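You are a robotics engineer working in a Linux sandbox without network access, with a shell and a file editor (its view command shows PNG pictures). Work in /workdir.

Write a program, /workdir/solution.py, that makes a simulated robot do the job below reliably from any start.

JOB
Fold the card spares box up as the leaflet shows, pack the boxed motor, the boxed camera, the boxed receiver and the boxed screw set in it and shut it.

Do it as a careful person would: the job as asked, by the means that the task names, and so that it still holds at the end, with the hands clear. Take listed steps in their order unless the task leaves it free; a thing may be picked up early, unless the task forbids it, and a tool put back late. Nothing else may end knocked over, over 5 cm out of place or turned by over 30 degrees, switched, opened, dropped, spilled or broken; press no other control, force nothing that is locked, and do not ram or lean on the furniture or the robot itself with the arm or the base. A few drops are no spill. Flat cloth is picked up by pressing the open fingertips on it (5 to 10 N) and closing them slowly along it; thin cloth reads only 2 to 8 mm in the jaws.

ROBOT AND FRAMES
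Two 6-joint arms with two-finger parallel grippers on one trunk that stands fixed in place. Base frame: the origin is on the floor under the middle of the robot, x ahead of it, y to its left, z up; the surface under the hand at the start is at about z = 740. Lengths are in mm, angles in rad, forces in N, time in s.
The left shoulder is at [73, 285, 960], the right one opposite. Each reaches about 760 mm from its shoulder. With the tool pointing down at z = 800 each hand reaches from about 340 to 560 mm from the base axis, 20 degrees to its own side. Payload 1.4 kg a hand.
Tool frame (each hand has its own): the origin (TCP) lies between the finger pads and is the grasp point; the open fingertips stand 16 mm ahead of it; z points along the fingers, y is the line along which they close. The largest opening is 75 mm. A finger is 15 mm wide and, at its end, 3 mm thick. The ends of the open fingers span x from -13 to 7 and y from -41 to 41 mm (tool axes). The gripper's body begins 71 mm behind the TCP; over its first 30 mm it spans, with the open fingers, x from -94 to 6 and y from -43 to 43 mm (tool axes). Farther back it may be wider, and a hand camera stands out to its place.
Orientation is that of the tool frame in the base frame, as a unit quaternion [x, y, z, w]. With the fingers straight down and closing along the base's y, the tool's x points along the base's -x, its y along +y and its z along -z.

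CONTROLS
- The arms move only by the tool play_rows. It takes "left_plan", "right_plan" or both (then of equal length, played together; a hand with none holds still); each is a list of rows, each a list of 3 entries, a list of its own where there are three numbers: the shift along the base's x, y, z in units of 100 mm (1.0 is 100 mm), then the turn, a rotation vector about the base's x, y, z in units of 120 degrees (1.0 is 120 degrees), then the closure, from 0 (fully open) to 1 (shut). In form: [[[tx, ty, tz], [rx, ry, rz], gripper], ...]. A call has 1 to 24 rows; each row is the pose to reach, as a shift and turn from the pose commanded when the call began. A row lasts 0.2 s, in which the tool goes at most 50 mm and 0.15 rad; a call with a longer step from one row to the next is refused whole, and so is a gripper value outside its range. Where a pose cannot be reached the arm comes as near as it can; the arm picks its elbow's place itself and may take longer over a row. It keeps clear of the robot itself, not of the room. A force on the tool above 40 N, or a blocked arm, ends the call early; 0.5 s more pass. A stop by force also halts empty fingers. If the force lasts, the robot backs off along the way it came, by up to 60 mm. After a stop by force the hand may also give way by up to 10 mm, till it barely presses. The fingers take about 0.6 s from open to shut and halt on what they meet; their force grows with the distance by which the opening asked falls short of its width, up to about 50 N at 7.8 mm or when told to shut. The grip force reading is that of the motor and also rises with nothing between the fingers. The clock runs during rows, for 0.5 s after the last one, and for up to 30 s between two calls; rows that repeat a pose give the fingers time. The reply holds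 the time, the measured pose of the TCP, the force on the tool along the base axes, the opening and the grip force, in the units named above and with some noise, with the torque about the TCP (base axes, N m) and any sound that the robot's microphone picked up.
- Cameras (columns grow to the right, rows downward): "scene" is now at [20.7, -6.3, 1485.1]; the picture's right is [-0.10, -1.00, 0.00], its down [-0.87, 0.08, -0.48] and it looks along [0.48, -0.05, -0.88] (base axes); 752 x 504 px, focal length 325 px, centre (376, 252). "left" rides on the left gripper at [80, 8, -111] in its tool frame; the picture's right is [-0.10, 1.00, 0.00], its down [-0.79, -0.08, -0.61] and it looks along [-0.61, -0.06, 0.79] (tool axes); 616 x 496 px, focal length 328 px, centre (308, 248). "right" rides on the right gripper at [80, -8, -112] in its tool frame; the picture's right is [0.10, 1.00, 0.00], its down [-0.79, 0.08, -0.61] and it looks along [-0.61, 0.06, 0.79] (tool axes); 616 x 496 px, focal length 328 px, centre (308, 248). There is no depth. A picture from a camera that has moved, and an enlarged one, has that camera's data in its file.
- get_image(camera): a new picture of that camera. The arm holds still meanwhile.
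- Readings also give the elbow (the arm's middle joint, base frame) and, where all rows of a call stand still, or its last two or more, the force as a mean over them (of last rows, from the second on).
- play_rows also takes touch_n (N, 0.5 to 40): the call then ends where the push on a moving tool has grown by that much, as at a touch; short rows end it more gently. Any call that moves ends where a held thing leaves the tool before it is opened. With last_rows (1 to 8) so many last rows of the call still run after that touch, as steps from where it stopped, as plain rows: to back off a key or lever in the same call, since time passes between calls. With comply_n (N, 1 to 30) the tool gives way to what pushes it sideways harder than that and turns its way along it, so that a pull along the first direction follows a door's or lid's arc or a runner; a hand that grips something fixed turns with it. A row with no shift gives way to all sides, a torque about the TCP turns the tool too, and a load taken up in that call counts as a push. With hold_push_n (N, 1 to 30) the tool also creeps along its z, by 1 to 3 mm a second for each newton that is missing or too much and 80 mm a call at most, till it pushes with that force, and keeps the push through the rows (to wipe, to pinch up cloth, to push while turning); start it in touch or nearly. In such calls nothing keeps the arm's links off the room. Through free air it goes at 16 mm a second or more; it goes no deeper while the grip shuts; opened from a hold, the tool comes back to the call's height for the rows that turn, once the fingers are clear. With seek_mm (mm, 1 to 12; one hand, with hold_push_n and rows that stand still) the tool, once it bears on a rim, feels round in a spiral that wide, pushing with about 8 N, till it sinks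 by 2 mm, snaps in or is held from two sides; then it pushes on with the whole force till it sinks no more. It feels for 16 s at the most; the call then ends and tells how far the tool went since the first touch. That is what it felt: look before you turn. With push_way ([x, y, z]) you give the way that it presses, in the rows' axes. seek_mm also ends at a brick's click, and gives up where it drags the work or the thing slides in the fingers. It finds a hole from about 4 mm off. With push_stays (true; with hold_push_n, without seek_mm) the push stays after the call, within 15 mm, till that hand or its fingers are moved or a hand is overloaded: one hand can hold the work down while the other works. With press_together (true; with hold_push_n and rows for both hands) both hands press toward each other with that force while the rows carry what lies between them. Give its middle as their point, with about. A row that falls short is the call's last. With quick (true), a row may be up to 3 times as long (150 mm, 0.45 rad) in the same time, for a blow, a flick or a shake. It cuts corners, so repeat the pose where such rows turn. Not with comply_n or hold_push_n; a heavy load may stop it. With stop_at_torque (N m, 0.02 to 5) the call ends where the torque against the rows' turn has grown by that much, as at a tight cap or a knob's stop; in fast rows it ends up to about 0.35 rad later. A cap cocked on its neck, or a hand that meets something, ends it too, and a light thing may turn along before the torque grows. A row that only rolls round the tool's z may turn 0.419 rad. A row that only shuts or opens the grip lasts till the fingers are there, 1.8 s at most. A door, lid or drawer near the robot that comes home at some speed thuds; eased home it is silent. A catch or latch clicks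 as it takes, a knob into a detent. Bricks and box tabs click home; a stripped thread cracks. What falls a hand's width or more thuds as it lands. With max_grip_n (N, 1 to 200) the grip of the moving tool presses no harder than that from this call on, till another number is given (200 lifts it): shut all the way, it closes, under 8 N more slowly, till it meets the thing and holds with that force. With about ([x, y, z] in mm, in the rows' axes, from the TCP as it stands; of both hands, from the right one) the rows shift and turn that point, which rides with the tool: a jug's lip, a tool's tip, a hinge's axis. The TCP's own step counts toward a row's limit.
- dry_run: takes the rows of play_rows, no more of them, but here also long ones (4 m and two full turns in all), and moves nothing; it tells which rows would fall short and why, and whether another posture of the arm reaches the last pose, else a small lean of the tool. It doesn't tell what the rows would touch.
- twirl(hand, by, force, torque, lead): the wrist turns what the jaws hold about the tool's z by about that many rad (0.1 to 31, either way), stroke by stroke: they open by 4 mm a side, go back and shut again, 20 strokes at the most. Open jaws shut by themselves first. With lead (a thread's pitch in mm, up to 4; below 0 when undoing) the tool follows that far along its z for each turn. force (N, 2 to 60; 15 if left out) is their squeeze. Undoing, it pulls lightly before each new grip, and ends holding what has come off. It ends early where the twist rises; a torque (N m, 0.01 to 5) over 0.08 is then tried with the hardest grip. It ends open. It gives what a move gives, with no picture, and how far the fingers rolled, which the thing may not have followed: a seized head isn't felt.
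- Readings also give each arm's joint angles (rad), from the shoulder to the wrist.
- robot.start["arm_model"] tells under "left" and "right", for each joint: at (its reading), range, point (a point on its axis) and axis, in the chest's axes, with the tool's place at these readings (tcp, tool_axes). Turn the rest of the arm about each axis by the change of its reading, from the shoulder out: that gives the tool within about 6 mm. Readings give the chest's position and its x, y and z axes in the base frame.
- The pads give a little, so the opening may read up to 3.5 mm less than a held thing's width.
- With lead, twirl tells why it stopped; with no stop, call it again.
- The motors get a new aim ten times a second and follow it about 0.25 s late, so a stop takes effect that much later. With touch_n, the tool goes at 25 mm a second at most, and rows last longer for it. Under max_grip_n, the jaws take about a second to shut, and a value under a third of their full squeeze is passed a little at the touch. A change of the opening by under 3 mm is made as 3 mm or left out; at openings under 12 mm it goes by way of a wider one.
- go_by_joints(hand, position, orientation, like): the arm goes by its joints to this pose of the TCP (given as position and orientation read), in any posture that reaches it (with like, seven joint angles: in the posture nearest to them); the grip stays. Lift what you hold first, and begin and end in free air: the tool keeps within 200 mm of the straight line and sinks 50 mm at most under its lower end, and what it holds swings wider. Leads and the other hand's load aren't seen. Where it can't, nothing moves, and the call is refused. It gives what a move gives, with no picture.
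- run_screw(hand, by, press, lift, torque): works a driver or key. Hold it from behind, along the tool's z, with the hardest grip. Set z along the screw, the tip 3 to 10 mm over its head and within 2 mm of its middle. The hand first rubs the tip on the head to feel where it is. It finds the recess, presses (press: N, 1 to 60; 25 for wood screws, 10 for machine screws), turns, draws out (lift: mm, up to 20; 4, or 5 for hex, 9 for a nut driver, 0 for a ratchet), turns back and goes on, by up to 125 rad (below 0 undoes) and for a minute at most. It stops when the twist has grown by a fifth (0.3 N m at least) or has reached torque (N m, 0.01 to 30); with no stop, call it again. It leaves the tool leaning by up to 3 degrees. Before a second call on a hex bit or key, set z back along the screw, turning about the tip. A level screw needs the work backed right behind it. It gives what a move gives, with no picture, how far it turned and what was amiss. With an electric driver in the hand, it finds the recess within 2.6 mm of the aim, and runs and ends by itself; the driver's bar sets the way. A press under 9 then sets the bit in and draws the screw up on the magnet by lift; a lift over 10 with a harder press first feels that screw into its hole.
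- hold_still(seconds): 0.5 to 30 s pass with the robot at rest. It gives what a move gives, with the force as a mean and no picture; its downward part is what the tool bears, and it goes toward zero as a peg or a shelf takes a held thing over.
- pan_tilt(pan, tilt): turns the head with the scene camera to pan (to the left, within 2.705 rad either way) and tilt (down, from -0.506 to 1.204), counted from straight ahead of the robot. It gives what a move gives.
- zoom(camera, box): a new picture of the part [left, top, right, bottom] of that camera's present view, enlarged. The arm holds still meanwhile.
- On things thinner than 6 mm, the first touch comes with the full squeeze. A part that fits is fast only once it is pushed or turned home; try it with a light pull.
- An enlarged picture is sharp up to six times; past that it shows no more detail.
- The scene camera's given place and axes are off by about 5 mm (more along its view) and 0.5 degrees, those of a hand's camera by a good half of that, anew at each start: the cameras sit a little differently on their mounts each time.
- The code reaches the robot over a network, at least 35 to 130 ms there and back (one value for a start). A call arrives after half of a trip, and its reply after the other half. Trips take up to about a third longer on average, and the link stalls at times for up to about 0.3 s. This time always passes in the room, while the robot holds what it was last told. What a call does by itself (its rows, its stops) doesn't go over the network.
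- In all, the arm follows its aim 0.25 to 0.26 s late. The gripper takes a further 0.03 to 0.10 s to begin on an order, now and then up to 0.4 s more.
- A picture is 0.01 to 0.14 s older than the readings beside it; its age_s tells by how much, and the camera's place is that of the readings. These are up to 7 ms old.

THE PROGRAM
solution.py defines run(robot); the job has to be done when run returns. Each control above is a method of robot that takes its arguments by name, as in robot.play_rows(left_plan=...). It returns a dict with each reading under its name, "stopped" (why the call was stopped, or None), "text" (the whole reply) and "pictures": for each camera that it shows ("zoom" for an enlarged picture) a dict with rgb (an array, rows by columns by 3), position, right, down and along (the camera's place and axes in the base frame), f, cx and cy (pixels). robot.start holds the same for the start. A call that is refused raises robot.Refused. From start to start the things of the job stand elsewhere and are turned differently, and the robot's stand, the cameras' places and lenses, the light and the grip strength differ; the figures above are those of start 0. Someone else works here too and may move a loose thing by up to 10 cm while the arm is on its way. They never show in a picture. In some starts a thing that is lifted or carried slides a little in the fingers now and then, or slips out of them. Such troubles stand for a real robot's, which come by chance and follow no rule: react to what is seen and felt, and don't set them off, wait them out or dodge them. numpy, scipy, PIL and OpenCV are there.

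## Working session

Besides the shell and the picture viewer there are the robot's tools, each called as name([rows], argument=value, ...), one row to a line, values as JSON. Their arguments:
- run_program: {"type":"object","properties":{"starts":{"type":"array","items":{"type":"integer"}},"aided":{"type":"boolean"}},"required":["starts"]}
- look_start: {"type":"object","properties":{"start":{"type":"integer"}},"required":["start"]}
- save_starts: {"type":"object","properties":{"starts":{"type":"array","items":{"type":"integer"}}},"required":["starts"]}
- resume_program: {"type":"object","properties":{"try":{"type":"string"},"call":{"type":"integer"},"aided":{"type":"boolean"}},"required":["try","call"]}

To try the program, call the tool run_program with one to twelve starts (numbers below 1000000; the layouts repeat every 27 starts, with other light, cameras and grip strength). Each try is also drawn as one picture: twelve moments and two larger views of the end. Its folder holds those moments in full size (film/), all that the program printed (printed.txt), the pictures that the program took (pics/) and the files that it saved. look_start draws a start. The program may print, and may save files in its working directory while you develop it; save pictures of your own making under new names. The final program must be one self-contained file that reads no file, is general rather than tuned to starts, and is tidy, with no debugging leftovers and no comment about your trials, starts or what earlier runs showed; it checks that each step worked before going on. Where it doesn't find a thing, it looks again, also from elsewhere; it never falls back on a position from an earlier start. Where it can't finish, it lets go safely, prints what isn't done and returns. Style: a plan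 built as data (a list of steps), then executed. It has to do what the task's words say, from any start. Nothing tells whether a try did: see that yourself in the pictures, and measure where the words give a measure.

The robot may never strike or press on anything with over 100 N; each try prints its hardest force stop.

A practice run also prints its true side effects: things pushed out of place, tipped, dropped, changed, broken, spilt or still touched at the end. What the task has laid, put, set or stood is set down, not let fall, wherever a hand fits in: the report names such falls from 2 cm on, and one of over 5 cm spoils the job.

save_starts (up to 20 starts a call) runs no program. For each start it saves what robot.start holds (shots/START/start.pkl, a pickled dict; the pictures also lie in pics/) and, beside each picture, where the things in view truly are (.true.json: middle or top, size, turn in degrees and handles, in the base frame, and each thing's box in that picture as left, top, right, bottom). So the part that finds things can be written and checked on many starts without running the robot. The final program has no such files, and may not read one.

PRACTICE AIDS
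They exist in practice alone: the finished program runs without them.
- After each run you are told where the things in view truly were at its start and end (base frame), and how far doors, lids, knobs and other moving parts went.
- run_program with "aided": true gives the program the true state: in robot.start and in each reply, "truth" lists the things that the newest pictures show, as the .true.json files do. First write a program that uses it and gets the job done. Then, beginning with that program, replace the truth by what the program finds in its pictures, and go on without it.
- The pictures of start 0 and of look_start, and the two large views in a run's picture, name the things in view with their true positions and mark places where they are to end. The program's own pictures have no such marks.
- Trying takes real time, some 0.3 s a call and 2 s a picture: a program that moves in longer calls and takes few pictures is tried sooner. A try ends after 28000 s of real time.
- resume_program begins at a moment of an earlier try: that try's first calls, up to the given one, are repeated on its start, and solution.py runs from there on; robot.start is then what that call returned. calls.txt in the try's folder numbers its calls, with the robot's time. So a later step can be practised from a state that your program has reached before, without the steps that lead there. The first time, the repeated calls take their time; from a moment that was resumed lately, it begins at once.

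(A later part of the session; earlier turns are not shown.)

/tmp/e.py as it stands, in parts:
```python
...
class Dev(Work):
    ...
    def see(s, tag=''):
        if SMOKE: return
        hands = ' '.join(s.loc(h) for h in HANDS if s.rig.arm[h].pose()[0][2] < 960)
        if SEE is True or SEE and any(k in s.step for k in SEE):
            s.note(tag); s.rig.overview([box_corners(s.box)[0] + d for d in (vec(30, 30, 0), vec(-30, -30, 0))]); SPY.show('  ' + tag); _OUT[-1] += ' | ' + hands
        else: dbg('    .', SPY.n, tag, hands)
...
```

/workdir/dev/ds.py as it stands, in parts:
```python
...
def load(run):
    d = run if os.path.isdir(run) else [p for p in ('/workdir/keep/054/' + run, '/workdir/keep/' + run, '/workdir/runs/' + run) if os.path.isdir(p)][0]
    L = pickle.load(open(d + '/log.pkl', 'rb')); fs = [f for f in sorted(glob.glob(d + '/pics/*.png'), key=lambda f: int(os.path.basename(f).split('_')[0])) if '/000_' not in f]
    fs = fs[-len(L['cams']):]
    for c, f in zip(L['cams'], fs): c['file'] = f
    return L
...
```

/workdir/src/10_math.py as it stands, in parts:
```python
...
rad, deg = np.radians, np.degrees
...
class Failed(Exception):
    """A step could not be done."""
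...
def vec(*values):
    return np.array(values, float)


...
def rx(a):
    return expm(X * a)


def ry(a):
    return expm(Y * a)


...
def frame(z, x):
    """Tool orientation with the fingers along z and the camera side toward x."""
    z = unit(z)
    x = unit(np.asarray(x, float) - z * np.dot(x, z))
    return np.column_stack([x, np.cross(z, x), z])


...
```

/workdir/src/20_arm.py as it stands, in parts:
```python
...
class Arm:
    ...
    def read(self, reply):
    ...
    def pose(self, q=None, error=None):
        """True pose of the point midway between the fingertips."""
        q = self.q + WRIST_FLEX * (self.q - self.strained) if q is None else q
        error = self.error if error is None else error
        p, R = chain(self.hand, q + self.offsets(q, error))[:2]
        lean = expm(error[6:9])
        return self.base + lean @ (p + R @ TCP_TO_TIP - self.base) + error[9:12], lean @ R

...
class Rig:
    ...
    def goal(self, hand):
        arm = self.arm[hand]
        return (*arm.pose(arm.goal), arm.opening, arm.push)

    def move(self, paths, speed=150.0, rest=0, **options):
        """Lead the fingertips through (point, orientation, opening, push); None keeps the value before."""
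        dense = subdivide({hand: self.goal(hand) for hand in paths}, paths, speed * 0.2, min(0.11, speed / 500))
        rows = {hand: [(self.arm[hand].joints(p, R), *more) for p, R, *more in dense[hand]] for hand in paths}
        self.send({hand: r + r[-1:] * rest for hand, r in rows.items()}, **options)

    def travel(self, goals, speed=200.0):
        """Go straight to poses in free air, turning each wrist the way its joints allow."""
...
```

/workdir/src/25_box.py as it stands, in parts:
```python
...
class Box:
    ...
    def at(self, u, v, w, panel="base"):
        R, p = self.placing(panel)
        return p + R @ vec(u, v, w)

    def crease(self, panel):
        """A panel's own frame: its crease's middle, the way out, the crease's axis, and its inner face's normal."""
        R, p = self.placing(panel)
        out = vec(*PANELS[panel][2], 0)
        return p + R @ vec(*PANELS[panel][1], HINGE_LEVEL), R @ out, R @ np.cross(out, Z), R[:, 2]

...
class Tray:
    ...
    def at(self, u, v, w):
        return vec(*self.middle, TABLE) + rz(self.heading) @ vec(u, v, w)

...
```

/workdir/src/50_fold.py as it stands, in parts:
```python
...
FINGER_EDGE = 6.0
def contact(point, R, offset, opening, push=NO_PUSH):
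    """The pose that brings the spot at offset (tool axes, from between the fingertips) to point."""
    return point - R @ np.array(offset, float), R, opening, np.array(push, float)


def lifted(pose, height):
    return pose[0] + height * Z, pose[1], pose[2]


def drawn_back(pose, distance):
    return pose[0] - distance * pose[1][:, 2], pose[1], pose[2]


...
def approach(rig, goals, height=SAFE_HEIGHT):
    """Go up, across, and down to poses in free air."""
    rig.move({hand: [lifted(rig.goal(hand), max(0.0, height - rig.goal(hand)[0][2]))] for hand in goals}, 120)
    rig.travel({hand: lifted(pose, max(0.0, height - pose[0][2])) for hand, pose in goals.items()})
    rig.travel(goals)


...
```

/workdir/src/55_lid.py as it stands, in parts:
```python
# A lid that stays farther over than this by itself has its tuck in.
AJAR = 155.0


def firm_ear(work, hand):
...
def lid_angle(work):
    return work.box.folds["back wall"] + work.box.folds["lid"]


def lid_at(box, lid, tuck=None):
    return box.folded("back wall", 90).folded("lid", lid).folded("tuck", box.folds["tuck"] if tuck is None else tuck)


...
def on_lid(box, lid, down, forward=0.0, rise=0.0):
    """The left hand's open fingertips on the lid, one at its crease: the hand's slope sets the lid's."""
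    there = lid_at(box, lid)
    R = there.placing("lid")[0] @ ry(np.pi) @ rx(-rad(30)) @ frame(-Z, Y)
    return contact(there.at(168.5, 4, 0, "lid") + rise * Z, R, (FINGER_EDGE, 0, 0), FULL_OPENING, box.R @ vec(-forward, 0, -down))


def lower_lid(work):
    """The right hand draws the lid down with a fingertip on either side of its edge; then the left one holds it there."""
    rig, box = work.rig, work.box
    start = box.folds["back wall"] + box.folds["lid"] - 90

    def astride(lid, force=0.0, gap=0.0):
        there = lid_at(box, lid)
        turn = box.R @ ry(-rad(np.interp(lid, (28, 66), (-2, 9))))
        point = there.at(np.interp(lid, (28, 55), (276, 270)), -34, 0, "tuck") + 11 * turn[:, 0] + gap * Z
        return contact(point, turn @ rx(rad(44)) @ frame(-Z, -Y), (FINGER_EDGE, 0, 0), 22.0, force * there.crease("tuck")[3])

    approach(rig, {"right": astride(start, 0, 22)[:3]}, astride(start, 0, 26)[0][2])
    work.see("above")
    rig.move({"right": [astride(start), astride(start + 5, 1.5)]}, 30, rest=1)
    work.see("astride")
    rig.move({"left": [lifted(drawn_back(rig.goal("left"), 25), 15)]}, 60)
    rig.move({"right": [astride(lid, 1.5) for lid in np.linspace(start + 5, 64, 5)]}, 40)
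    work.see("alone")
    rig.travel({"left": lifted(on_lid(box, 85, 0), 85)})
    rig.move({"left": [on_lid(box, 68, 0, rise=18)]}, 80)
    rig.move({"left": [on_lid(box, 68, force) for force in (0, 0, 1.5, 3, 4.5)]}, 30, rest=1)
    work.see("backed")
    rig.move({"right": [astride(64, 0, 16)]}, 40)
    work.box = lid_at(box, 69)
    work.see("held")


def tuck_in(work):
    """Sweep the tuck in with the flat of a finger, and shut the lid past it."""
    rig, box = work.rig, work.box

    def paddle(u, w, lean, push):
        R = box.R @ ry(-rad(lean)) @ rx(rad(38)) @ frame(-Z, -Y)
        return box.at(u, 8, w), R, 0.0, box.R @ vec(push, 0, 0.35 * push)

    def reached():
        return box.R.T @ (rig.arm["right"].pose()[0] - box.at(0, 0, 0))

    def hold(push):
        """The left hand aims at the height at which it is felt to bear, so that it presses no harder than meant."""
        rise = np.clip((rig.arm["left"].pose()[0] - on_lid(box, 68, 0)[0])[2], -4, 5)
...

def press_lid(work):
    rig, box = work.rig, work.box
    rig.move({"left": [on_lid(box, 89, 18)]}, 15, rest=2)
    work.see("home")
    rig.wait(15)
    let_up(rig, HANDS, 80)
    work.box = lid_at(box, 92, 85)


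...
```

```bash
cd /workdir && sed -n 140,420p src/50_fold.py
```

```text
    rig.move({"left": [arc(a, min(1.4, a / 15)) for a in (6, 12, 20, 30, 40, 50, 62)]}, 80, rest=2)
    rig.move({"left": [arc(a, max(0, a - 35) / 25) for a in (56, 50, 42, 30, 18)]}, 80)
    rig.move({"left": [drawn_back(rig.goal("left"), 60)]})

    def raised(tilt, slope, radius, opening):
        a, b = rad(tilt), rad(slope)
        tip = box.at(20, -96.5 + 193 * np.cos(a) + radius * np.cos(b), HINGE_LEVEL + 193 * np.sin(a) + radius * np.sin(b))
        return tip, box.folded("left side", slope).pinch("left side", 0, 0, -28, -1)[1], opening

    rig.travel({"left": raised(15, 32, 75, 60.0)})
    rig.move({"left": [raised(15, 32, 20, 60.0)]}, 60)
    rig.move({"left": [raised(15, 32, 20, 0.0)]}, rest=4)
    check_grip(rig, "left", "left side")
    let_up(rig, ["right"], 60)
    park(rig, ["right"])
    rig.move({"left": [raised(tilt, slope, 20, 0.0) for tilt, slope in ((15, 38), (8, 45), (0, 55))]}, 60)
    work.box = box.folded("left side", 55).folded("right side", 18)
    work.see("laid")


def swing(work, hand, panel, grip, angles, down=3.0):
    """Turn a pinched panel about its crease through these angles."""
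    steps = np.concatenate([np.linspace(a, b, 2 + int(abs(b - a) / 10)) for a, b in zip(angles, angles[1:])])
    work.rig.move({hand: [(*work.box.folded(panel, a).pinch(panel, *grip), 0.0, -down * Z) for a in steps]}, 60, rest=2)


def take_hold(work, hand, panel, grip, angle, opening=30.0):
    rig = work.rig
    pose = (*work.box.folded(panel, angle).pinch(panel, *grip), opening)
    approach(rig, {hand: drawn_back(pose, 45)})
    rig.move({hand: [pose]}, 50)
    rig.move({hand: [(*pose[:2], 0.0)]}, rest=4)
    check_grip(rig, hand, panel)


def scoop(work, hand, panel, grip, width, slope=40.0):
    """Pinch a panel that stands only a little off the table: the lower finger goes under, then the upper one shuts."""
    rig, box = work.rig, work.box
    along, _, skew, side = grip
    edge = box.pinch(panel, along, width, skew, side)[0] - 2.5 * Z
    _, out, _, normal = box.folded(panel, slope).crease(panel)
    R = box.folded(panel, slope).pinch(panel, *grip)[1]
    depth = min(width - grip[1], (edge[2] - TABLE - 3) / out[2])
    lower, away = edge - depth * out, unit(out * vec(1, 1, 0))

    def jaws(back, opening):
        return lower + back * away + opening / 2 * normal, R, opening

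    approach(rig, {hand: jaws(depth + 14, 34.0)})
    rig.move({hand: [jaws(0, 34.0), jaws(0, 11.0)]}, 25, rest=3)
    grip = (along, width - depth, skew, side)
    rig.move({hand: [(*box.folded(panel, slope).pinch(panel, *grip), 0.0)]}, 20, rest=3)
    check_grip(rig, hand, panel)
    work.box = box.folded(panel, slope)
    return grip


def withdraw(rig, hand, poses, speed=80):
    """Lead an opened hand away; card that springs after the fingers can end the first attempt."""
    try:
        rig.move({hand: poses}, speed)
    except Stopped as stop:
        if "left the tool" not in str(stop):
            raise
        rig.move({hand: poses[-1:]}, speed)


def let_go(work, hand, opening=30.0, distance=50.0):
    rig = work.rig
    pose = (*rig.goal(hand)[:2], opening)
    rig.move({hand: [rig.goal(hand)[:3]]})
    withdraw(rig, hand, [pose] * 3 + [drawn_back(pose, distance), lifted(drawn_back(pose, distance), 45)])


def way_to(box, middle, heading):
    return [box.moved(box.middle + t * (middle - box.middle), box.heading + t * (heading - box.heading))
            for t in np.linspace(0, 1, 5)]


def nearness(box, middle, heading):
    """By how much the box is nearer to a place than it has to be."""
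    return 16 - max(norm(box.middle - middle), 2.7 * abs(deg(box.heading - heading)))


def fold_side(work, panel, grip, place):
    """Card springs back by nearly half, so bend the side far over, twice; then carry the box on by it."""
    angle = work.box.folds[panel]
    if panel == "left side" and min(angle, work.box.folds["right side"]) < 10:
        prise_sides(work)
    elif angle < 40:
        grip = scoop(work, "left", panel, grip, 45.6)
    else:
        take_hold(work, "left", panel, grip, angle)
        work.box = work.box.folded(panel, angle)
    for angles in ((work.box.folds[panel], 147), (147, 100, 147)):
        swing(work, "left", panel, grip, angles)
        work.rig.wait(10)
    swing(work, "left", panel, grip, (147, 85), 1.0)
    carry_by_side(work, panel, grip, place)


def carry_by_side(work, panel, grip, place):
    way = way_to(work.box.folded(panel, 85), *work.place(place))
    work.rig.move({"left": [(*box.pinch(panel, *grip), 0.0) for box in way]}, 50, rest=1)
    work.box = way[-1]
    let_go(work, "left", 36.0)


def set_back(work, panel, grip, place):
    take_hold(work, "left", panel, grip, work.box.folds[panel])
    carry_by_side(work, panel, grip, place)


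def leading_spot(R, normal, depth, opening=0.0):
    """The spot of the fingers, up to depth from their tips, that meets a face first which they push along normal."""
    corners = np.array([(x, y * (opening / 2 + 3 + 0.12 * z), -z) for z in (0, depth) for x in (6, -6 - 0.93 * z)
                        for y in (-1, 1)], float)
    lead = corners @ R.T @ normal
    weight = np.exp((lead - lead.max()) / 2.5)
    spot = weight @ corners / weight.sum()
    return spot + R.T @ normal * (lead.max() - spot @ R.T @ normal)


def fold_ear(work, hand, end):
    rig, box, s = work.rig, work.box, SIDE[hand]
    panel = "%s %s ear" % (hand, end)
    spot = box.at(106, -50 * s, CARD) if end == "back" else box.at(25, -40 * s, CARD)
    holder = standing(rig.arm[OTHER[hand]], spot, box.R @ (-s * Y), 24)
    press_down(rig, {OTHER[hand]: contact(spot, holder, (0, 0, 0), 0.0)}, 10 if end == "back" else 14)
    facing = 1.0 if panel == "left front ear" else -1.0

    def pose(angle, force, gap=0.0):
        middle, out, axis, normal = box.folded(panel, angle).crease(panel)
        camera = facing * box.folded(panel, min(angle + 30 * (facing > 0), 100)).crease(panel)[1]
        side = box.R @ vec(np.interp(angle, (10, 70), (0.85, 0.15)) if end == "front" else 0.15, s, 0)
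        if facing > 0:
            side = -box.folded(panel, min(angle, 120)).crease(panel)[3] * vec(1, 1, 0)
        R = standing(rig.arm[hand], middle + 40 * out, side, 25, camera)
        height = np.interp(angle, (0, 50, 100), (9, 14, 28))
        lead = R @ leading_spot(R, normal, 42 - height) @ normal
        tip = middle + np.interp(angle, (60, 110), (43, 39)) * out - (CARD / 2 + gap + lead) * normal
        return tip + axis * (TABLE + height - tip[2]) / axis[2], R, 0.0, force * normal

    start = min(box.folds[panel] - 3, 60)
    approach(rig, {hand: pose(start, 0, 10)[:3]})
    rig.move({hand: [pose(a, 0.8 + a / 150) for a in np.linspace(start, 50, 5)]}, 40)
    rig.move({hand: [pose(a, 0.8 + a / 150) for a in np.linspace(50, 145, 9)]}, 60, rest=3)
    work.see(panel)
    rig.move({hand: [pose(a, f, gap) for a, f, gap in ((120, 1.5, 0), (95, 0.5, 0), (70, 0, 6))]}, 80)
    let_up(rig, HANDS, 60)
    work.box = work.box.folded(panel, 80)


def rolled(box, front, top, inner):
    return box.folded("front wall", front).folded("wall top", top).folded("inner wall", inner)


def raise_front(work):
    """Tip the box by its right side, put a finger under the front flap, and push the flap up and over."""
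    rig, box = work.rig, work.box
    grip, angle = (15, 26, 10, 1), box.folds["right side"]

    def pin(folds, spot, depth, lean, push):
        R = box.R @ rx(-rad(lean)) @ frame(-Z, -Y)
        point = rolled(box, *folds).at(*spot, 0, "inner wall")
        edge = (FINGER_EDGE * np.cos(rad(min(sum(folds), 90))), (3 + 0.12 * depth) * min(1, sum(folds) / 45), -depth)
        return contact(point, R, edge * vec(1, np.sign(R[:, 1] @ box.R[:, 0]), 1), 0.0, box.R @ vec(*push))

    take_hold(work, "right", "right side", grip, angle)
    held = rig.goal("right")
    rig.move({"right": [turned_about(held, box.at(270, 0, 0), box.R[:, 1] * rad(8))]}, 40)
    under = pin((11, 4, 4), (-155, 83), 14, 38, (0, 0, 0))
    approach(rig, {"left": (under[0] + box.R @ vec(0, 45, 8), *under[1:])})
    rig.move({"left": [lifted(under, 8), under]}, 40)
    work.see("under")
    rig.move({"right": [turned_about(held, box.at(270, 0, 0), box.R[:, 1] * rad(2))]}, 30)
    let_go(work, "right")
    box = box.moved(box.middle - box.R[:2, :2] @ vec(4, 6), box.heading)
    work.see("rests")
    hold = hold_pose(box, "right", 10, -25, 27, 10)
    approach(rig, {"right": lifted(hold, 30)})
    rig.move({"right": [lifted(hold, 12)] + [pushing(hold, -20 * share * Z) for share in np.linspace(0, 1, 8)],
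              "left": [under] + [pushing(under, box.R @ vec(0, -4, 2) * share) for share in np.linspace(0.3, 1, 8)]}, 30)
    work.see("held")
    rig.move({"left": [pin((20, 8, 8), (-155, 92.5), 18, 38, (1.5, -4, 5)),
                       pin((35, 10, 10), (-158, 92.5), 24, 38, (3.5, -3, 4))]}, 40)
    work.see("35")
    rig.move({"left": [pin((50, 10, 10), (-162, 92.5), 26, 38, (5, -1.5, 2.5)),
                       pin((70, 10, 10), (-162, 72), 0, 35, (5.5, 0, 0))]}, 40)
    work.see("70")
    rig.move({"left": [pin((88, 15, 15), (-162, 70), 0, 30, (8, 0, -3)),
                       pin((90, 30, 30), (-162, 70), 0, 25, (7, 0, -9))]}, 40, rest=3)
    work.see("over")
    rig.move({"left": [pin((75, 35, 35), (-162, 70), 0, 25, (3, 0, -5)), pin((45, 20, 20), (-162, 70), 0, 25, (0, 0, 0)),
                       pin((30, 20, 20), (-175, 80), 0, 25, (0, 0, 0))]}, 60)
    let_up(rig, HANDS, 60)
    work.box = rolled(box, 50, 1, 1)


def straighten_sides(work):
    """Push both sides upright from outside."""
    rig, box = work.rig, work.box

    def finger(hand, angle, force):
        s, panel = SIDE[hand], hand + " side"
        point = box.folded(panel, angle).at(-10, 130 * s, 0, panel)
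        R = standing(rig.arm[hand], point, box.R @ (s * Y), 30)
        normal = box.folded(panel, angle).crease(panel)[3]
        return contact(point, R, leading_spot(R, normal, 10), 0.0, force * normal)

    approach(rig, {hand: finger(hand, 55, 0)[:3] for hand in HANDS})
    rig.move({hand: [finger(hand, 80, 1), finger(hand, 95, 3)] for hand in HANDS}, 25, rest=12)
    work.see("upright")
    rig.move({hand: [finger(hand, 62, 0)] for hand in HANDS}, 30)
    let_up(rig, HANDS, 60)
    work.box = box.folded("left side", 85).folded("right side", 85)


def roll_front(work):
    """Push the inner wall over with one finger, squeeze it against the front wall, and press its tabs into the slots."""
    rig, box = work.rig, work.box

    def finger(folds, opening, push, gap=0.0):
        total = sum(folds)
        R = box.R @ ry(rad(np.interp(total, (55, 100), (7, -4)))) @ rx(-rad(33)) @ frame(-Z, Y)
        far = np.sign(R[:, 1] @ box.R[:, 0])
        edge = np.interp(total, (60, 90), (1, 0))
        spot = (FINGER_EDGE, far * (opening / 2 + np.interp(total, (60, 90, 170, 190), (4.5, 3, 3, 0))), -13 * edge)
        point = rolled(box, *folds).at(-163 - 9.4 * edge, 25, -gap, "inner wall")
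        return contact(point, R, spot, opening, box.R @ vec(push[0], 0, push[1]))

    def clamp(u, lean, opening, down, twist=0.0):
        return box.at(u, 24, 17), box.R @ ry(rad(lean)) @ rx(-rad(33)) @ frame(-Z, Y), opening, box.R @ vec(-twist, 0, -down)

    start = [box.folds[panel] for panel in ("front wall", "wall top", "inner wall")]
    if start[1] + start[2] < 70:
        path = [finger(start, 4, (0, 0), 12), finger(start, 4, (0, 0)), finger((70, 2, 1), 24, (1, 0)), finger((88, 5, 3), 50, (2.5, 0)),
                finger((91, 14, 8), 50, (6, -2)), finger((91, 35, 9), 50, (4.2, -4.2)), finger((90, 55, 12), 50, (2.4, -5.6)),
                finger((90, 70, 20), 50, (0.5, -7)), finger((90, 78, 35), 48, (-1, -6.5)), finger((90, 82, 50), 37, (-1, -5.5))]
    else:
        path = [lifted(clamp(-80, 0, 75.0, 0), 11), lifted(clamp(-60, 0, 75.0, 0), 19),
                pushing(lifted(clamp(-41, 0, 75.0, 0), 28), 3 * box.R[:, 0]), pushing(lifted(clamp(-56, -2, 44.0, 0), 30), 3 * box.R[:, 0]),
                finger((90, 62, 58), 44, (1, -3)), finger((90, 75, 60), 37, (-1, -5.5))]
    holder = {"right": hold_pose(box, "right", 45, -50, 30, 5)}
    rig.heard.clear()
    press_down(rig, holder, 20)
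    approach(rig, {"left": path[0][:3]})
    rig.move({"left": path[1:4]}, 40, rest=1)
    work.see("113")
    rig.move({"left": path[4:] + [finger((90, 82, 65), 29, (-1, -4.5))]}, 25, rest=2)
    work.see("237")
    rig.move({"left": [clamp(-68, -2, 31.0, 1)]}, 25)
    rig.move({"left": [clamp(-68, -2, 0.0, 0)]}, rest=3)
    check_grip(rig, "left", "rolled wall", 7.0, 26.0)
    for _ in range(3):
        work.see("shut")
        rig.move({"left": [clamp(-75, -2, 0.0, 0), clamp(-75, -14, 0.0, -2, -3)]}, 25, rest=2)
        work.see("back")
        rig.move({"left": [clamp(-75, -2, 0.0, 0)]}, 25, rest=1)
        work.see("again")
        let_up(rig, ["right"], 60)
        park(rig, ["right"])
        rig.move({"left": [clamp(-75, 1, 0.0, 8, 2), clamp(-75, 7, 0.0, 13, 6), clamp(-75, 14, 0.0, 16, 9)]}, 20, rest=3)
        work.see("leant")
        rig.move({"left": [clamp(-75, 12, 0.0, 8, 5), clamp(-75, 9, 0.0, 2, 1)]}, 60)
        if "click" in rig.heard:
            break
        rig.move({"left": [clamp(-75, -2, 0.0, 1)]}, 30)
        press_down(rig, holder, 20)
    locked = "click" in rig.heard
    if locked:
        work.finished.add("click")
    free = lifted(clamp(-75, 8, 36.0, 0), 5) if locked else clamp(-75, -2, FULL_OPENING, 0)
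    withdraw(rig, "left", [(*free[:2], 0.0), free, free, free, drawn_back(free, 50 if locked else 75)])
    work.box = rolled(box, 90, 80, 100) if locked else rolled(box, 50, 54, 58)
    let_up(rig, ["right"], 0 if locked else 60)
```

```bash
cd /workdir && for s in 22 13; do echo == $s; dev/sh 069_start$s '^MARK shut the lid 0' 22 | cut -c1-200; done; cat dev/sh
```

```text
== 22
M shut the lid 0
 # 408 right hand out of reach, row 5 (row 5: the arm would meet the robot's body; short by 9.0 mm and 0.0 rad)
413 HELD 373,156,7 m0.71 err -0,-1,0.0 p-0/0 F=90 top=77 in=103 B=42 lid=-1 tk=54 L=90 lfe=90 lbe=93 lw=88 R=89 rfe=90 rbe=93 rw=86
420 120   lid=29 lf=56  | L [ 25 52 147] l0,39 F[4 2 0] R [-75 -60 49] l4,-56 o8.2 F[-2 -2 7]
423 HELD 372,155,7 m0.77 err -0,-1,-0.5 p2/0 B=91 rbe=90 
M leant
428 above  | L [ 25 52 145] l1,39 F[3 2 1] R [ 5 -28 206] l1,-45 o21.1 F[1 0 2]
430 astride  lid=34 lf=67 | L [ 24 52 144] l1,39 F[4 1 1] R [-10 -32 166] l2,-43 o21.1 F[3 3 3]
433 alone  lid=64 | L [ 25 62 186] l1,41 F[ 0 0 -2] R [-55 -34 105] l-6,-43 o21.4 F[2 2 0]
438 backed  lid=69 lf=56 rbe=93 | L [35 0 65] l21,31 F[ 2 -1 5] R [-50 -34 105] l-8,-43 o21.1 F[2 2 0]
440 held  | L [35 0 65] l21,31 F[ 0 -1 7] R [-48 -28 126] l-8,-44 o21.1 F[ 0 -1 -2]
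M low
443 before  | L [34 1 65] l21,31 F[ 1 -1 10] R [-106 9 61] l6,-39 F[-4 -3 0]
445 sweep  | L [34 0 64] l21,31 F[ 3 -1 9] R [-95 11 64] l6,-39 F[-4 -3 1]
447 sweep  lf=74 | L [32 -1 64] l21,31 F[ 4 0 12] R [-85 10 57] l0,-38 F[ 1 4 -2]
449 sweep  | L [32 -1 64] l21,31 F[ 4 1 12] R [-84 9 57] l-5,-38 F[ 1 4 -3]
451 sweep  | L [32 -1 64] l21,31 F[ 6 0 14] R [-82 8 57] l-11,-38 F[-2 4 -4]
453 sweep  lf=83 | L [32 -2 64] l21,32 F[ 5 0 13] R [-77 6 55] l-18,-38 F[-2 6 -7]
again the tuck did not go in behind the front wall
455 before  lf=56 | L [38 -3 65] l20,32 F[0 0 2] R [-106 10 62] l6,-38 F[-2 -4 1]
457 sweep  | L [37 -2 65] l20,32 F[ 0 -1 2] R [-96 11 64] l6,-38 F[-3 -2 0]
459 sweep  lf=72 | L [36 -3 63] l20,32 F[3 0 8] R [-87 10 55] l1,-38 F[ 1 4 -3]
== 13
M shut the lid 0
411 HELD 373,162,8 m0.87 err -0,-0,0.1 p0/0 F=90 top=76 in=104 B=42 lid=-4 tk=56 L=90 lfe=90 lbe=94 lw=87 R=90 rfe=90 rbe=94 rw=87
417 120   lid=28 lf=56  | L [ 24 48 152] l0,40 F[4 2 0] R [-75 -59 40] l1,-56 o8.5 F[-2 -1 7]
420 HELD 371,161,11 m0.68 err 2,-0,0.4 p3/0 B=90 tk=56(49!) rbe=90 
M leant
424 above  lid=25 | L [ 27 47 149] l2,40 F[4 2 0] R [ 8 -31 213] l1,-44 o23.6 F[-1 -1 1]
426 astride  lid=30 lf=69 | L [ 26 46 148] l3,40 F[2 1 0] R [ -8 -32 168] l3,-43 o23.6 F[5 1 2]
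429 alone  lid=63 lf=65 | L [ 27 62 187] l3,41 F[-1 0 -2] R [-57 -35 105] l-7,-43 o23.6 F[2 1 1]
434 backed  lid=68 lf=56 rbe=94 | L [28 0 65] l21,32 F[0 0 3] R [-54 -36 104] l-8,-43 o23.6 F[3 2 0]
436 held  | L [28 0 65] l21,32 F[-1 0 5] R [-53 -30 125] l-7,-44 o23.6 F[ 0 0 -3]
M low
439 before  | L [28 1 64] l21,32 F[ 0 -1 7] R [-106 11 62] l6,-38 F[-4 -3 1]
441 sweep  | L [27 0 65] l21,32 F[ 1 -1 6] R [-98 9 63] l7,-38 F[-5 -3 0]
443 sweep  lf=78 | L [25 -1 65] l21,32 F[1 0 8] R [-87 9 54] l0,-38 F[ 2 4 -2]
445 sweep  | L [25 -1 65] l21,32 F[ 3 1 12] R [-85 7 55] l-5,-38 F[ 0 3 -4]
447 sweep  | L [25 -2 64] l21,32 F[ 3 0 11] R [-84 5 56] l-11,-38 F[-1 4 -5]
 # 448 stopped in row 5 (right hand): the arm was blocked (hand on something outside)
again stopped in row 5 (right hand): the arm was blocked (hand on something outside)
450 before  lf=56 | L [27 0 65] l21,32 F[-2 0 9] R [-102 7 64] l5,-38 F[-3 -3 -1]
452 sweep  lf=59 | L [26 -1 65] l21,32 F[0 0 9] R [-97 7 64] l7,-38 F[-5 -3 0]
454 sweep  lf=84 | L [25 -2 65] l21,32 F[ 2 0 11] R [-84 6 55] l0,-37 F[ 2 4 -2]
456 sweep  | L [25 -2 65] l21,32 F[ 1 1 10] R [-82 5 56] l-6,-37 F[ 0 5 -3]
#!/bin/bash
# sh RUN PATTERN N: compact shut log
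cd /workdir; ALL=1 dev/oo $1 "$2" 200 | grep -v "^ [.] ${X:+\| $X }" | sed 's/| [0-9,]* -[0-9]* [0-9]* / /; s/llw=[0-9]*//; s/rlw=[0-9]*//; s/; the commanded.*//; s/ o7[45].[0-9]//; s/ o0.0//' | cut -c1-150 | head -${3:-30} 2>/dev/null
```

```bash
cd /workdir && python3 - <<'E'
import re
p='src/55_lid.py'; s=open(p).read()
a=s.index('def lower_lid'); b=s.index('def press_lid')
new='''def lower_lid(work):
    """The right hand draws the lid down with a fingertip on either side of its edge; then the left one holds it there."""
    rig, box = work.rig, work.box
    start = lid_angle(work) - 90

    def astride(lid, force=0.0, gap=0.0):
        there = lid_at(box, lid)
        turn = box.R @ ry(-rad(np.interp(lid, (28, 66), (-2, 9))))
        point = there.at(np.interp(lid, (28, 55), (276, 270)), -34, 0, "tuck") + 11 * turn[:, 0] + gap * Z
        return contact(point, turn @ rx(rad(44)) @ frame(-Z, -Y), (FINGER_EDGE, 0, 0), 22.0, force * there.crease("tuck")[3])

    approach(rig, {"right": astride(start, 0, 22)[:3]}, astride(start, 0, 26)[0][2])
    work.see("above")
    rig.move({"right": [astride(start), astride(start + 5, 1.5)]}, 30, rest=1)
    work.see("astride")
    rig.move({"left": [lifted(drawn_back(rig.goal("left"), 25), 15)]}, 60)
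    rig.move({"right": [astride(lid, 1.5) for lid in np.linspace(start + 5, LID_HELD - 4, 5)]}, 40)
    work.see("alone")
    rig.travel({"left": lifted(on_lid(box, 80, 0), 90)})
    rig.move({"left": [on_lid(box, LID_HELD, 0, rise=18)]}, 80)
    rig.move({"left": [on_lid(box, LID_HELD, force) for force in (0, 0, 1.5, 3, 4.5)]}, 30, rest=1)
    work.see("backed")
    rig.move({"right": [astride(LID_HELD - 4, 0, 16)]}, 40)
    work.box = lid_at(box, LID_HELD)
    work.see("held")


def tuck_in(work):
    """Lead the tuck's edge in over the front wall with the flat of a finger, and shut the lid past it."""
    rig, box = work.rig, work.box
    rise = np.clip((rig.arm["left"].pose()[0] - on_lid(box, LID_HELD, 0)[0])[2], -4, 5)
    arc = [(-98, 85, 0, 0), (-88, 84, 0, 0.3), (-83, 77, 3, 1.8), (-77, 71.5, 7, 2.8), (-70, 67.5, 11, 3.7), (-62, 65, 15, 4.8)]

    def paddle(u, w, lean, push, lift=0.0):
        R = box.R @ ry(-rad(lean)) @ rx(rad(38)) @ frame(-Z, -Y)
        return box.at(u, 8, w), R, 0.0, box.R @ vec(push, 0, lift)

    def reached():
        return (rig.arm["right"].pose()[0] - box.at(0, 0, 0)) @ box.R[:, 0]

    rig.move({"right": [paddle(-100, 118, 0, 0), paddle(-104, 92, 0, 0)]}, 50)
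    work.see("before")
    for extra in (1.0, 1.3, 1.6):
        try:
            rig.move({"left": [on_lid(box, LID_HELD, 4.5 + 0.5 * extra * push, 0.8 * extra * push, rise) for *_, push in arc],
                      "right": [paddle(u, w, lean, extra * push) for u, w, lean, push in arc]}, 20, rest=2)
        except Stopped:
            pass
        work.see("sweep")
        if reached() > -68:
            break
        rig.move({"left": [on_lid(box, LID_HELD, 6, 1, rise)], "right": [paddle(-100, 72, 4, 0)]}, 40)
    else:
        raise Failed("the tuck did not go in behind the front wall")
    rig.move({"left": [on_lid(box, 68, 9, 5, rise / 2), on_lid(box, 76, 14, 6), on_lid(box, 83, 18, 5)],
              "right": [paddle(-63, 62, 17, 5.2, 1), paddle(-65, 60, 20, 5.5, 1.9), paddle(-70, 58, 23, 4.5, 1.6)]}, 15, rest=2)
    work.see("in")
    free = paddle(-82, 64, 25, 0)
    rig.move({"left": [on_lid(box, 83, 18, 1), on_lid(box, 83, 18)], "right": [free, drawn_back(free, 30)]}, 30)
    work.see("off")


'''
s=s[:a]+new+s[b:]
s=s.replace("AJAR = 155.0\n","AJAR = 155.0\nLID_HELD = 62.0\n")
open(p,'w').write(s)
E
cat src/60_pack.py; ALL=1 dev/oo 069_start9 '^MARK pack the' 200 | head -30; grep -n "^38[0-9]\|^ *38[0-9]" keep/069/069_start9/calls.txt | cut -c1-250
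```

```text
# ---------------------------------------------------------------- packing

# What the fingers have to keep clear of, as (u, v, length, width): the walls, and all behind the back ears.
WALLS = [(-73, 0, 8, 196), (0, 97, 150, 5), (0, -97, 150, 5), (170, 0, 200, 196)]


def jaws_on(work, part, opening, height=0.0):
    """The right hand's pose on a part; close to the robot's body it leans away from that."""
    for away in range(0, 29, 2):
        R = ry(rad(away)) @ rz(part.heading) @ rx(rad(28)) @ frame(-Z, -Y)
        tip = vec(*part.middle, PART_LEVEL + 10 + 0.25 * away)
        if work.rig.arm["right"].body_gap(tip, R) > 42:
            break
    return tip + height * Z, R, opening


def obstacles(work, name):
    walls = [Part(work.box.at(u, v, 0)[:2], work.box.heading, (length, width, 48)) for u, v, length, width in WALLS]
    return walls + [part for other, part in work.parts.items() if other != name]


def room(box, part):
    """How far a part lies within that stretch of the box's floor which the wings and the tuck leave free."""
    u, v, w = ((part.corners() - box.at(0, 0, 0)) @ box.R).T
    return min(u.min() + 55, 66 - u.max(), 80 - np.abs(v).max(), 46 - w.max())


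def choose_grasp(work, name):
    """The part as the jaws should take it, and their opening."""
    arm, things = work.rig.arm["right"], obstacles(work, name)

    def merit(grasp):
        part, opening = grasp
        fingers = part.spots([side * (opening / 2 + out) for side in (-1, 1) for out in (0, 5)], np.linspace(-18, 12, 4))
        reach = min(slack(arm.joints(*jaws_on(work, part, 0, height)[:2])) for height in (0, 56))
        return (min(4, *(thing.gap(fingers) for thing in things)) + 200 * min(reach - 0.05, 0)
                - 2 * part.heading ** 2 + 0.15 * (opening - 1.5 * part.size[0]) - 10 * abs(jaws_on(work, part, 0)[1][2, 1]))

    sides = [work.parts[name].turned(quarters) for quarters in (-1, 0, 1)]
    best = max(((part, min(FULL_OPENING, part.size[0] + spare)) for part in sides for spare in (24, 12)), key=merit)
    if merit(best) < -10:
        raise Failed("the fingers cannot get at the " + name)
    return best


def choose_place(work, name, size):
    """The part at its place in the box, or as near to that as the others leave room for it and the fingers."""
    box, things = work.box, obstacles(work, name)

    def placed(shift):
        return Part(box.at(*(PARTS[name].place + shift), 0)[:2], box.heading, size)

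    def merit(shift):
        part = placed(shift)
        spots = part.spots(np.linspace(-1, 1, 5) * (size[0] / 2 + 11), np.linspace(-1, 1, 5) * size[1] / 2)
        return min(4, room(box, part) - 3, *(thing.gap(spots) for thing in things)) - 0.03 * norm(shift)

    return placed(max((vec(u, v) for u in range(-63, 64, 3) for v in range(-96, 97, 6)), key=merit))


def find_part(work, name):
    """Look for a part from the head, then from the right hand, over the tray and beside the box."""
    rig = work.rig
    if work.sight([name, *(other for other in PARTS if other != name)]):
        return
    for spot in (work.tray.at(0, 0, 0), work.box.at(-20, -90, 0)):
        pose = viewpoint(rig.arm["right"], spot, 95, 0, 0)
        if pose:
            rig.travel({"right": pose})
            if work.sight([name], work.hand_view(spot[None], 170)):
                return
    raise Failed("the %s is not to be seen" % name)


def pack(work, name):
    """Carry a part low over the wall and set it down on the box's floor."""
    rig, box = work.rig, work.box
    for first in (True, False):
        find_part(work, name)
        part, opening = choose_grasp(work, name)
        approach(rig, {"right": jaws_on(work, part, opening, 40)}, TABLE + 90)
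        if not first or work.still_there(name):
            break
        let_up(rig, ["right"], 60)
        park(rig, ["right"])
    rig.move({"right": [jaws_on(work, part, opening)]}, 40)
    rig.move({"right": [jaws_on(work, part, 0.0)]}, rest=7, max_grip_n=18)
    check_grip(rig, "right", name, 14, opening - 4)
    there = choose_place(work, name, part.size)
    way = [part, there]
    if room(box, part) < -25:
        way.insert(1, there._replace(middle=box.at(min((there.middle - box.middle) @ box.R[:2, 0], 10), -135, 0)[:2]))
    rig.move({"right": [jaws_on(work, stage, 0.0, 56) for stage in way]}, 100, rest=1)
    rig.move({"right": [jaws_on(work, there, 0.0, -3)]}, 35, rest=1)
    check_grip(rig, "right", name, 14, opening - 4)
    opening = rig.arm["right"].width + 14
    rig.move({"right": [jaws_on(work, there, opening, -3)]}, rest=3, max_grip_n=200)
    work.parts[name] = there
    work.finished.add(name)
    rig.move({"right": [jaws_on(work, there, opening, 67)]}, 80)
M pack the boxed receiver 0
 sight boxed receiver True uv [ 24.7 -214.4] hd 4 size (34, 54, 20) err [-1.2 -0.4] -1 z 754 tilt 0
360 LOOK 343,58,-15 m0.53 err -1,-1,0.2 F=90 top=79 in=100 B=42 lid=3 tk=52 L=90 lfe=90 lbe=93 lw=88 R=90 rfe=90 rbe=95 rw=88
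 sight boxed receiver True 1.50 uv [34.7 38.8] hd 1 size (34, 54, 20) err [-0.3 -0.3] 1 z 753 tilt 0
M pack the boxed screw set 0
 sight boxed screw set True uv [ 38.7 -303.3] hd 12 size (34, 48, 22) err [-1.6 -0.8] -1 z 755 tilt 0
374 LOOK 343,58,-15 m0.52 err -1,-1,0.2 
 sight boxed screw set True 1.51 uv [ 34.7 -37.5] hd 1 size (34, 48, 22) err [-0.8 -0.8] 2 z 754 tilt 0
M pack the boxed motor 0
 sight boxed motor True uv [ -67. -226.2] hd 6 size (44, 44, 30) err [-1.6 0.9] 1 z 759 tilt 0
 # 383 stopped in row 4 (right hand): the held thing left the tool; the commanded pose is now the measured one
FAILED pack the boxed motor stopped in row 4 (right hand): the held thing left the tool; the commanded pose is now the measured one
388 LOOK 343,58,-15 m0.52 err -1,-1,0.2 
 sight boxed motor True 1.52 uv [ -66.3 -224. ] hd 95 size (44, 44, 30) err [-1.3 -0.1] -0 z 759 tilt 0
M pack the boxed motor 1
 sight boxed motor True uv [ -66.3 -224. ] hd 5 size (44, 44, 30) err [-1.3 -0.1] -0 z 759 tilt 0
 # 397 stopped in row 4 (right hand): the held thing left the tool; the commanded pose is now the measured one
FAILED pack the boxed motor stopped in row 4 (right hand): the held thing left the tool; the commanded pose is now the measured one
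402 LOOK 343,58,-15 m0.52 err -1,-1,0.2 
 sight boxed motor True 1.50 uv [ -65.7 -221.1] hd 6 size (44, 44, 30) err [-2. 0.5] -0 z 759 tilt 0
M pack the boxed motor 2
 sight boxed motor True uv [ -65.7 -221.1] hd 6 size (44, 44, 30) err [-2. 0.5] -0 z 759 tilt 0
 # 411 stopped in row 4 (right hand): the held thing left the tool; the commanded pose is now the measured one
FAILED pack the boxed motor stopped in row 4 (right hand): the held thing left the tool; the commanded pose is now the measured one
416 LOOK 343,58,-15 m0.52 err -1,-1,0.2 
 sight boxed motor True 1.51 uv [ -65.1 -218.4] hd 7 size (44, 44, 30) err [-1.7 -0.1] 1 z 759 tilt 0
LEFT ['pack the boxed motor']
M end
380:380 961.4 s get_image
381:381 964.5 s play_rows
382:382 967.9 s play_rows
383:383 969.7 s play_rows
384:384 972.4 s play_rows
385:385 976.2 s play_rows
386:386 977.0 s go_by_joints
387:387 977.8 s go_by_joints
388:388 977.8 s zoom
389:389 978.8 s zoom
```

```bash
cd /workdir && cat dev/q.py | head -30; python3 dev/q.py 069_start9 378 386 r; python3 - <<'E'
import pickle
L=pickle.load(open('/workdir/keep/069/069_start9/log.pkl','rb'))
print(L.keys())
for k in L:
    v=L[k]
    print(k,type(v),len(v) if hasattr(v,'__len__') else '')
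E
```

```text
"""q.py RUN a b hand: joints per call"""
import sys
exec(open('/workdir/dev/ds.py').read())
L=pickle.load(open(sorted(glob.glob('/workdir/runs/%s*'%sys.argv[1]))[-1]+'/log.pkl','rb')); h={'l':'left','r':'right'}[sys.argv[4]]
for r in L['log']:
    if int(sys.argv[2])<=r['n']<=int(sys.argv[3]) and 'left_position' in r:
        q=np.delete(np.array(r[h+'_joint angles']),2); p,R=chain(h,q)[:2]
        print(r['n'],'t%.1f'%r['t'],'tcp',p.round().astype(int),'z',R[:,2].round(2).tolist(),'q',deg(q).round().astype(int),'w',r[h+'_width'],r[h+'_finger_force'],'F',np.round(r[h+'_force']).astype(int))
378 t959.4 tcp [ 229 -122  847] z [-0.11, 0.52, -0.85] q [ 33  -3 140  29  60 -44] w 68.3 0.0 F [0 0 2]
379 t961.3 tcp [ 229 -121  815] z [-0.11, 0.52, -0.85] q [ 34   3 144  20  60 -44] w 68.3 0.1 F [0 0 2]
381 t964.5 tcp [ 226 -122  775] z [-0.12, 0.51, -0.85] q [ 34  12 147   8  60 -44] w 68.3 0.1 F [ 0 -1  4]
382 t967.9 tcp [ 228 -119  774] z [-0.11, 0.53, -0.84] q [ 34  12 147   7  60 -44] w 48.3 14.5 F [1 0 4]
383 t969.7 tcp [ 234 -113  832] z [-0.09, 0.54, -0.84] q [ 34   1 142  22  60 -44] w 33.7 0.0 F [ 0 -2 -1]
384 t972.4 tcp [ 242 -128  920] z [-0.08, 0.54, -0.84] q [ 30 -10 129  47  59 -48] w 0.0 40.7 F [ 0  1 -2]
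385 t976.2 tcp [ 303 -341 1009] z [0.33, -0.02, -0.95] q [ -9 -13 109  65  89 -11] w 0.0 41.0 F [-2  0 -2]
386 t977.0 tcp [ 303 -341 1009] z [0.32, -0.02, -0.95] q [ -9 -13 109  65  89 -11] w 0.0 40.6 F [-2  1 -3]
dict_keys(['log', 'cams', 'states'])
log <class 'list'> 418
cams <class 'list'> 65
states <class 'dict'> 23
```

```bash
cd /workdir && cat dev/dbg.py | head -70; cat dev/ds.py | head -30; cat dev/smoke.py | head -60
```

```text
# ---- dev only
import pickle, base64, zlib, time, traceback
np.set_printoptions(suppress=True, precision=1, linewidth=200)
_OUT = []; ONLY = []
def dbg(*a):
    _OUT.append(' '.join('%.2f' % x if isinstance(x, float) else str(x) for x in a))
class Spy:
    """wraps robot: logs calls, keeps truth"""
    def __init__(s, robot, n0=0):
        s._r = robot; s.start = robot.start; s.Refused = robot.Refused; s.n = n0; s.log = []; s.T = {}; s.cams = []; s.states = {}
        s._truth(robot.start)
    def _truth(s, r):
        t = r.get('truth') or []
        for a in (t['things'] if isinstance(t, dict) else t): s.T[a['name'].replace('card spares box ', '')] = dict(a, n=s.n)
    def __getattr__(s, name):
        f = getattr(s._r, name)
        def call(**kw):
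            r = f(**kw); s.n += 1; s._truth(r)
            extra = [l for l in r['text'].split('\n') if l and not l.startswith(('t:', 'left_', 'right_', 'chest', 'head', 'left joints', 'right joints', 'stops so far'))]
            if extra and name not in ('get_image', 'zoom'): dbg('  #', s.n, ' | '.join(extra)[:260])
            s.log.append(dict({k: v for k, v in r.items() if k not in ('pictures', 'text')}, n=s.n, name=name))
            return r
        return call
    def show(s, tag=''):
        b = s.T.get('card spares box')
        if not b: return
        ab = {'inner wall': 'in', 'wall top': 'top', 'front wall': 'F', 'back wall': 'B', 'left side': 'L', 'right side': 'R', 'lid': 'lid'}
        dbg(s.n, tag, '| box', '%d,%d,%d %d %d' % (*b['centre'], b['yaw'], b['tilt']), '' if b['n'] == s.n else '(old)', ' '.join(('%s=%.1f' if ONLY else '%s=%.0f') % (ab.get(k) or ''.join(w[0] for w in k.split()), t['now']) for k, t in sorted(s.T.items()) if 'now' in t and t['n'] == s.n and abs(t['now']) > .5 and (not ONLY or any(o in k for o in ONLY))))
def _wrap(name):
    f = getattr(Rig, name)
    def g(self, *a, **k):
        c = f(self, *a, **k)
        SPY.cams.append(dict(n=SPY.n, p=c.p, R=c.R, f=c.f, centre=c.centre, T={k: dict(t) for k, t in SPY.T.items()}, kind=a[0] if name == 'look' else 'scene', tag=SPY.__dict__.get('tag', ''), step=SPY.__dict__.get('step', ''), expected=(lambda b: b and (b.middle, b.heading, b.folds, b.pitch))(SPY.__dict__.get('expected')), q={h: self.arm[h].q for h in HANDS}, width={h: self.arm[h].width for h in HANDS}, error={h: self.arm[h].error for h in HANDS}, goal={h: self.arm[h].goal for h in HANDS}, force={h: self.arm[h].force for h in HANDS}))
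        return c
    setattr(Rig, name, g)
_wrap('look'); _wrap('overview')
def mark(rig, tag, **extra):
    SPY.states[tag] = dict(n=SPY.n, arms={h: pickle.loads(pickle.dumps(rig.arm[h].__dict__)) for h in HANDS}, scene=(rig.scene.p, rig.scene.R, rig.scene.f, rig.scene.centre), extra=pickle.loads(pickle.dumps(extra)))
    dbg('MARK', tag, 'call', SPY.n)
def begin(robot):
    global SPY
    if STATE is None:
        SPY = Spy(robot); return Rig(SPY), None
    sts = [pickle.loads(zlib.decompress(base64.b64decode(t))) for t in STATES]
    st = sts[0] if SMOKE else min(sts, key=lambda t: sum(norm(t['arms'][h]['q'] - np.delete(robot.start[h + '_joint angles'], 2)) for h in HANDS))
    globals()['TAG'] = st['tag']
    SPY = Spy(robot, st['n']); rig = Rig.__new__(Rig); rig.robot = SPY; rig.heard = []; rig.arm = {}
    for h in HANDS:
        rig.arm[h] = Arm.__new__(Arm); rig.arm[h].__dict__.update(dict(dict(strained=st['arms'][h]['goal'], push=NO_PUSH, astray=True), **st['arms'][h]))
    rig.scene = Camera(np.zeros((504, 752, 3), np.uint8), *st['scene'])
    return rig, st['extra']
def run(robot):
    rig, st = begin(robot)
    try: experiment(rig, st)
    except Exception: dbg(traceback.format_exc()[-700:]); print('EXC')
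    try: SPY.tag = 'end'; rig.overview([(x, y, TABLE) for x in (120, 820) for y in (-250, 500)])
    except Exception: pass
    pickle.dump(dict(log=SPY.log, cams=SPY.cams, states=SPY.states), open('log.pkl', 'wb'))
    open('out.txt', 'w').write('\n'.join(l for l in _OUT if l) + '\n')
"""datasets: pictures with logged camera, truth and joints"""
import pickle, glob, json, os
from PIL import Image
exec(open('/workdir/dev/off.py').read())
def load(run):
    d = run if os.path.isdir(run) else [p for p in ('/workdir/keep/054/' + run, '/workdir/keep/' + run, '/workdir/runs/' + run) if os.path.isdir(p)][0]
    L = pickle.load(open(d + '/log.pkl', 'rb')); fs = [f for f in sorted(glob.glob(d + '/pics/*.png'), key=lambda f: int(os.path.basename(f).split('_')[0])) if '/000_' not in f]
    fs = fs[-len(L['cams']):]
    for c, f in zip(L['cams'], fs): c['file'] = f
    return L
def cam(c): return Camera(np.asarray(Image.open(c['file']).convert('RGB')), c['p'], c['R'], c['f'], c['centre'])
def arm_of(c, h):
    a = Arm.__new__(Arm); a.hand = h; a.base = vec(60, 300 * SIDE[h], 900); a.error = c['error'][h]; a.q = a.strained = c['q'][h]; return a
def true_spheres(c, h):
    a = arm_of(c, h); s = spheres(h, a.q + a.offsets(a.q, a.error), c['width'][h]); s[:, :3] = a.base + (s[:, :3] - a.base) @ expm(a.error[6:9]).T + a.error[9:12]; return s
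def sheet(ims, cols, w, name='m'):
    h = int(w * min(i.shape[0] / i.shape[1] for i in ims)); W = Image.new('RGB', (w * cols, h * ((len(ims) + cols - 1) // cols)))
    for k, i in enumerate(ims):
        s = min(w / i.shape[1], h / i.shape[0]); W.paste(Image.fromarray(np.ascontiguousarray(i)).resize((int(i.shape[1] * s), int(i.shape[0] * s)), Image.LANCZOS), (k % cols * w, k // cols * h))
    W.save('/workdir/pics/%s.png' % name)
"""kinematic smoke test of solution.py: exceptions, joint limits, hand-hand / plate clearances"""
import sys, os, pickle, json, numpy as np
sys.path.insert(0, '/workdir'); os.chdir('/tmp')
import solution as S
def spheres(h, q, o):
    p, R, pts, _ = S.chain(h, q); L = []
    for z in (0, 15, 30, 45, 60, 72, 85):
        for x in np.linspace(np.interp(z, (0, 54, 72), (-6, -57, -94)), 6, 2 + z // 15):
            for k in (-1, 1): L.append((x, k * min(45, o / 2 + 3 + .12 * z + .0016 * z * z), -z, 0))
    L += [(x, y, z, 0) for x in (-94, -68, -42, -16, 10) for y in (-45, -22, 0, 22, 45) for z in (-87, -110)]
    L += [(-44, 0, z, 29) for z in (-125, -150)] + [(85, 8 * S.SIDE[h], -131, 17), (20, 0, -135, 6), (50, 0, -131, 6)]
    L = np.array(L, float); W = np.c_[p + (L[:, :3] + [0, 0, 16]) @ R.T, L[:, 3]]
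    return np.r_[W, links(h, q)]
def links(h, q):
    p, R, pts, ax = S.chain(h, q); sh, el, fa, wr = pts[1:5]; f = S.unit(fa - el)
    R2 = np.column_stack([f, ax[1], np.cross(f, ax[1])]) @ S.ry(np.arctan2(60, 245))
    L = [(wr, 42), (wr + 64 * S.SIDE[h] * ax[4], 42), (fa, 46)] + [(el + R2 @ S.vec(x, 0, 60), r) for x, r in ((180, 36), (120, 36), (65, 40), (10, 45))] + [(sh + t * (el - sh), r) for t, r in ((1, 56), (.75, 52), (.5, 42))]
    return np.array([[*a, r] for a, r in L])
def real(a, q, o):
    c = spheres(a.hand, q + a.offsets(q, a.error), o); c[:, :3] = a.base + (c[:, :3] - a.base) @ S.expm(a.error[6:9]).T + a.error[9:12]; return c
LAG = float(os.environ.get('LAG', 95))
ERRORS = pickle.load(open('/workdir/dev/errors.pkl', 'rb'))
INIT = S.Arm.__init__
def errors(lay):
    key = int(os.environ.get('ERR', lay if lay in ERRORS else lay + 27 if lay + 27 in ERRORS else 0))
    def init(a, hand, start): INIT(a, hand, start); a.error = ERRORS[key][hand].copy() if key in ERRORS else a.error
    S.Arm.__init__ = init
import glob
def truth(i):
    T = {}
    for f in glob.glob('/workdir/shots/%d/pics/*.true.json' % i):
        for a in json.load(open(f))['things']: T[a['name']] = a
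    return T
def boxdist(c, lo, hi):
    d = np.maximum(np.array(lo) - c[:, :3], c[:, :3] - np.array(hi)); return (np.linalg.norm(np.maximum(d, 0), axis=1) + np.minimum(d.max(1), 0) - c[:, 3]).min()
ROOM = json.load(open('/workdir/dev/room.json')) if os.path.exists('/workdir/dev/room.json') else {}
class Fake:
    class Refused(Exception): pass
    def __init__(s, lay):
        s.start = pickle.load(open('/workdir/shots/%d/start.pkl' % lay, 'rb')); s.n = 0; s.rows = s.sent = 0; s.warn = {}; s.lay = lay
        s.T = truth(lay); s.start['truth'] = list(s.T.values()); s.tray = S.vec(*s.T['order tray']['centre'][:2]); s.room = dict(tub=list(s.tray + (95, 610)), leaf=max(695, s.tray[0] + 365), edge=s.tray[0] - 170)
        st = pickle.loads(S.zlib.decompress(S.base64.b64decode(S.STATE))) if S.STATE else None
        s.aim = {h: st['arms'][h]['aim'] if st else S.Arm(h, s.start).aim for h in S.HANDS}; s.w = {h: 0. for h in S.HANDS}; s.n = st['n'] if st else 0
        if st: s.tray = st['extra'].get('tray', S.vec(339, -173)); s.room = dict(s.room, tub=list(s.tray + (95, 610)))
        s.q = {h: S.inverse(h, *s.aim[h]) for h in S.HANDS}
        errors(lay); s.arms = {h: S.Arm(h, s.start) for h in S.HANDS}
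        if st:
            for h in S.HANDS: s.arms[h].error = st['arms'][h]['error']
    def reply(s):
        r = dict(stopped=None, text='', pictures={}, t=0., heard='click')
        for h in S.HANDS:
            q = s.q[h]; r.update({h + '_joint angles': np.insert(q, 2, 0), h + '_position': S.chain(h, q)[0], h + '_width': max(2, s.w[h]), h + '_force': [0, 0, 0], h + '_torque': [0, 0, 0], h + '_finger_force': 0})
        return r
    def note(s, key, value, info=''):
        f = sys._getframe(); names = []
        while f:
            if f.f_code.co_filename.endswith('solution.py') and f.f_code.co_name not in ('call', 'send', 'move', 'travel', 'run', 'experiment', 'early', 'late', 'execute', 'go', 'attempt'):
                names.append(f.f_code.co_name + ''.join(':' + str(f.f_locals[k]) for k in ('panel', 'place') if k in f.f_locals and f.f_code.co_name.startswith(('fold', 'raise_lid'))))
            f = f.f_back
        key = (key, names[-1])
```

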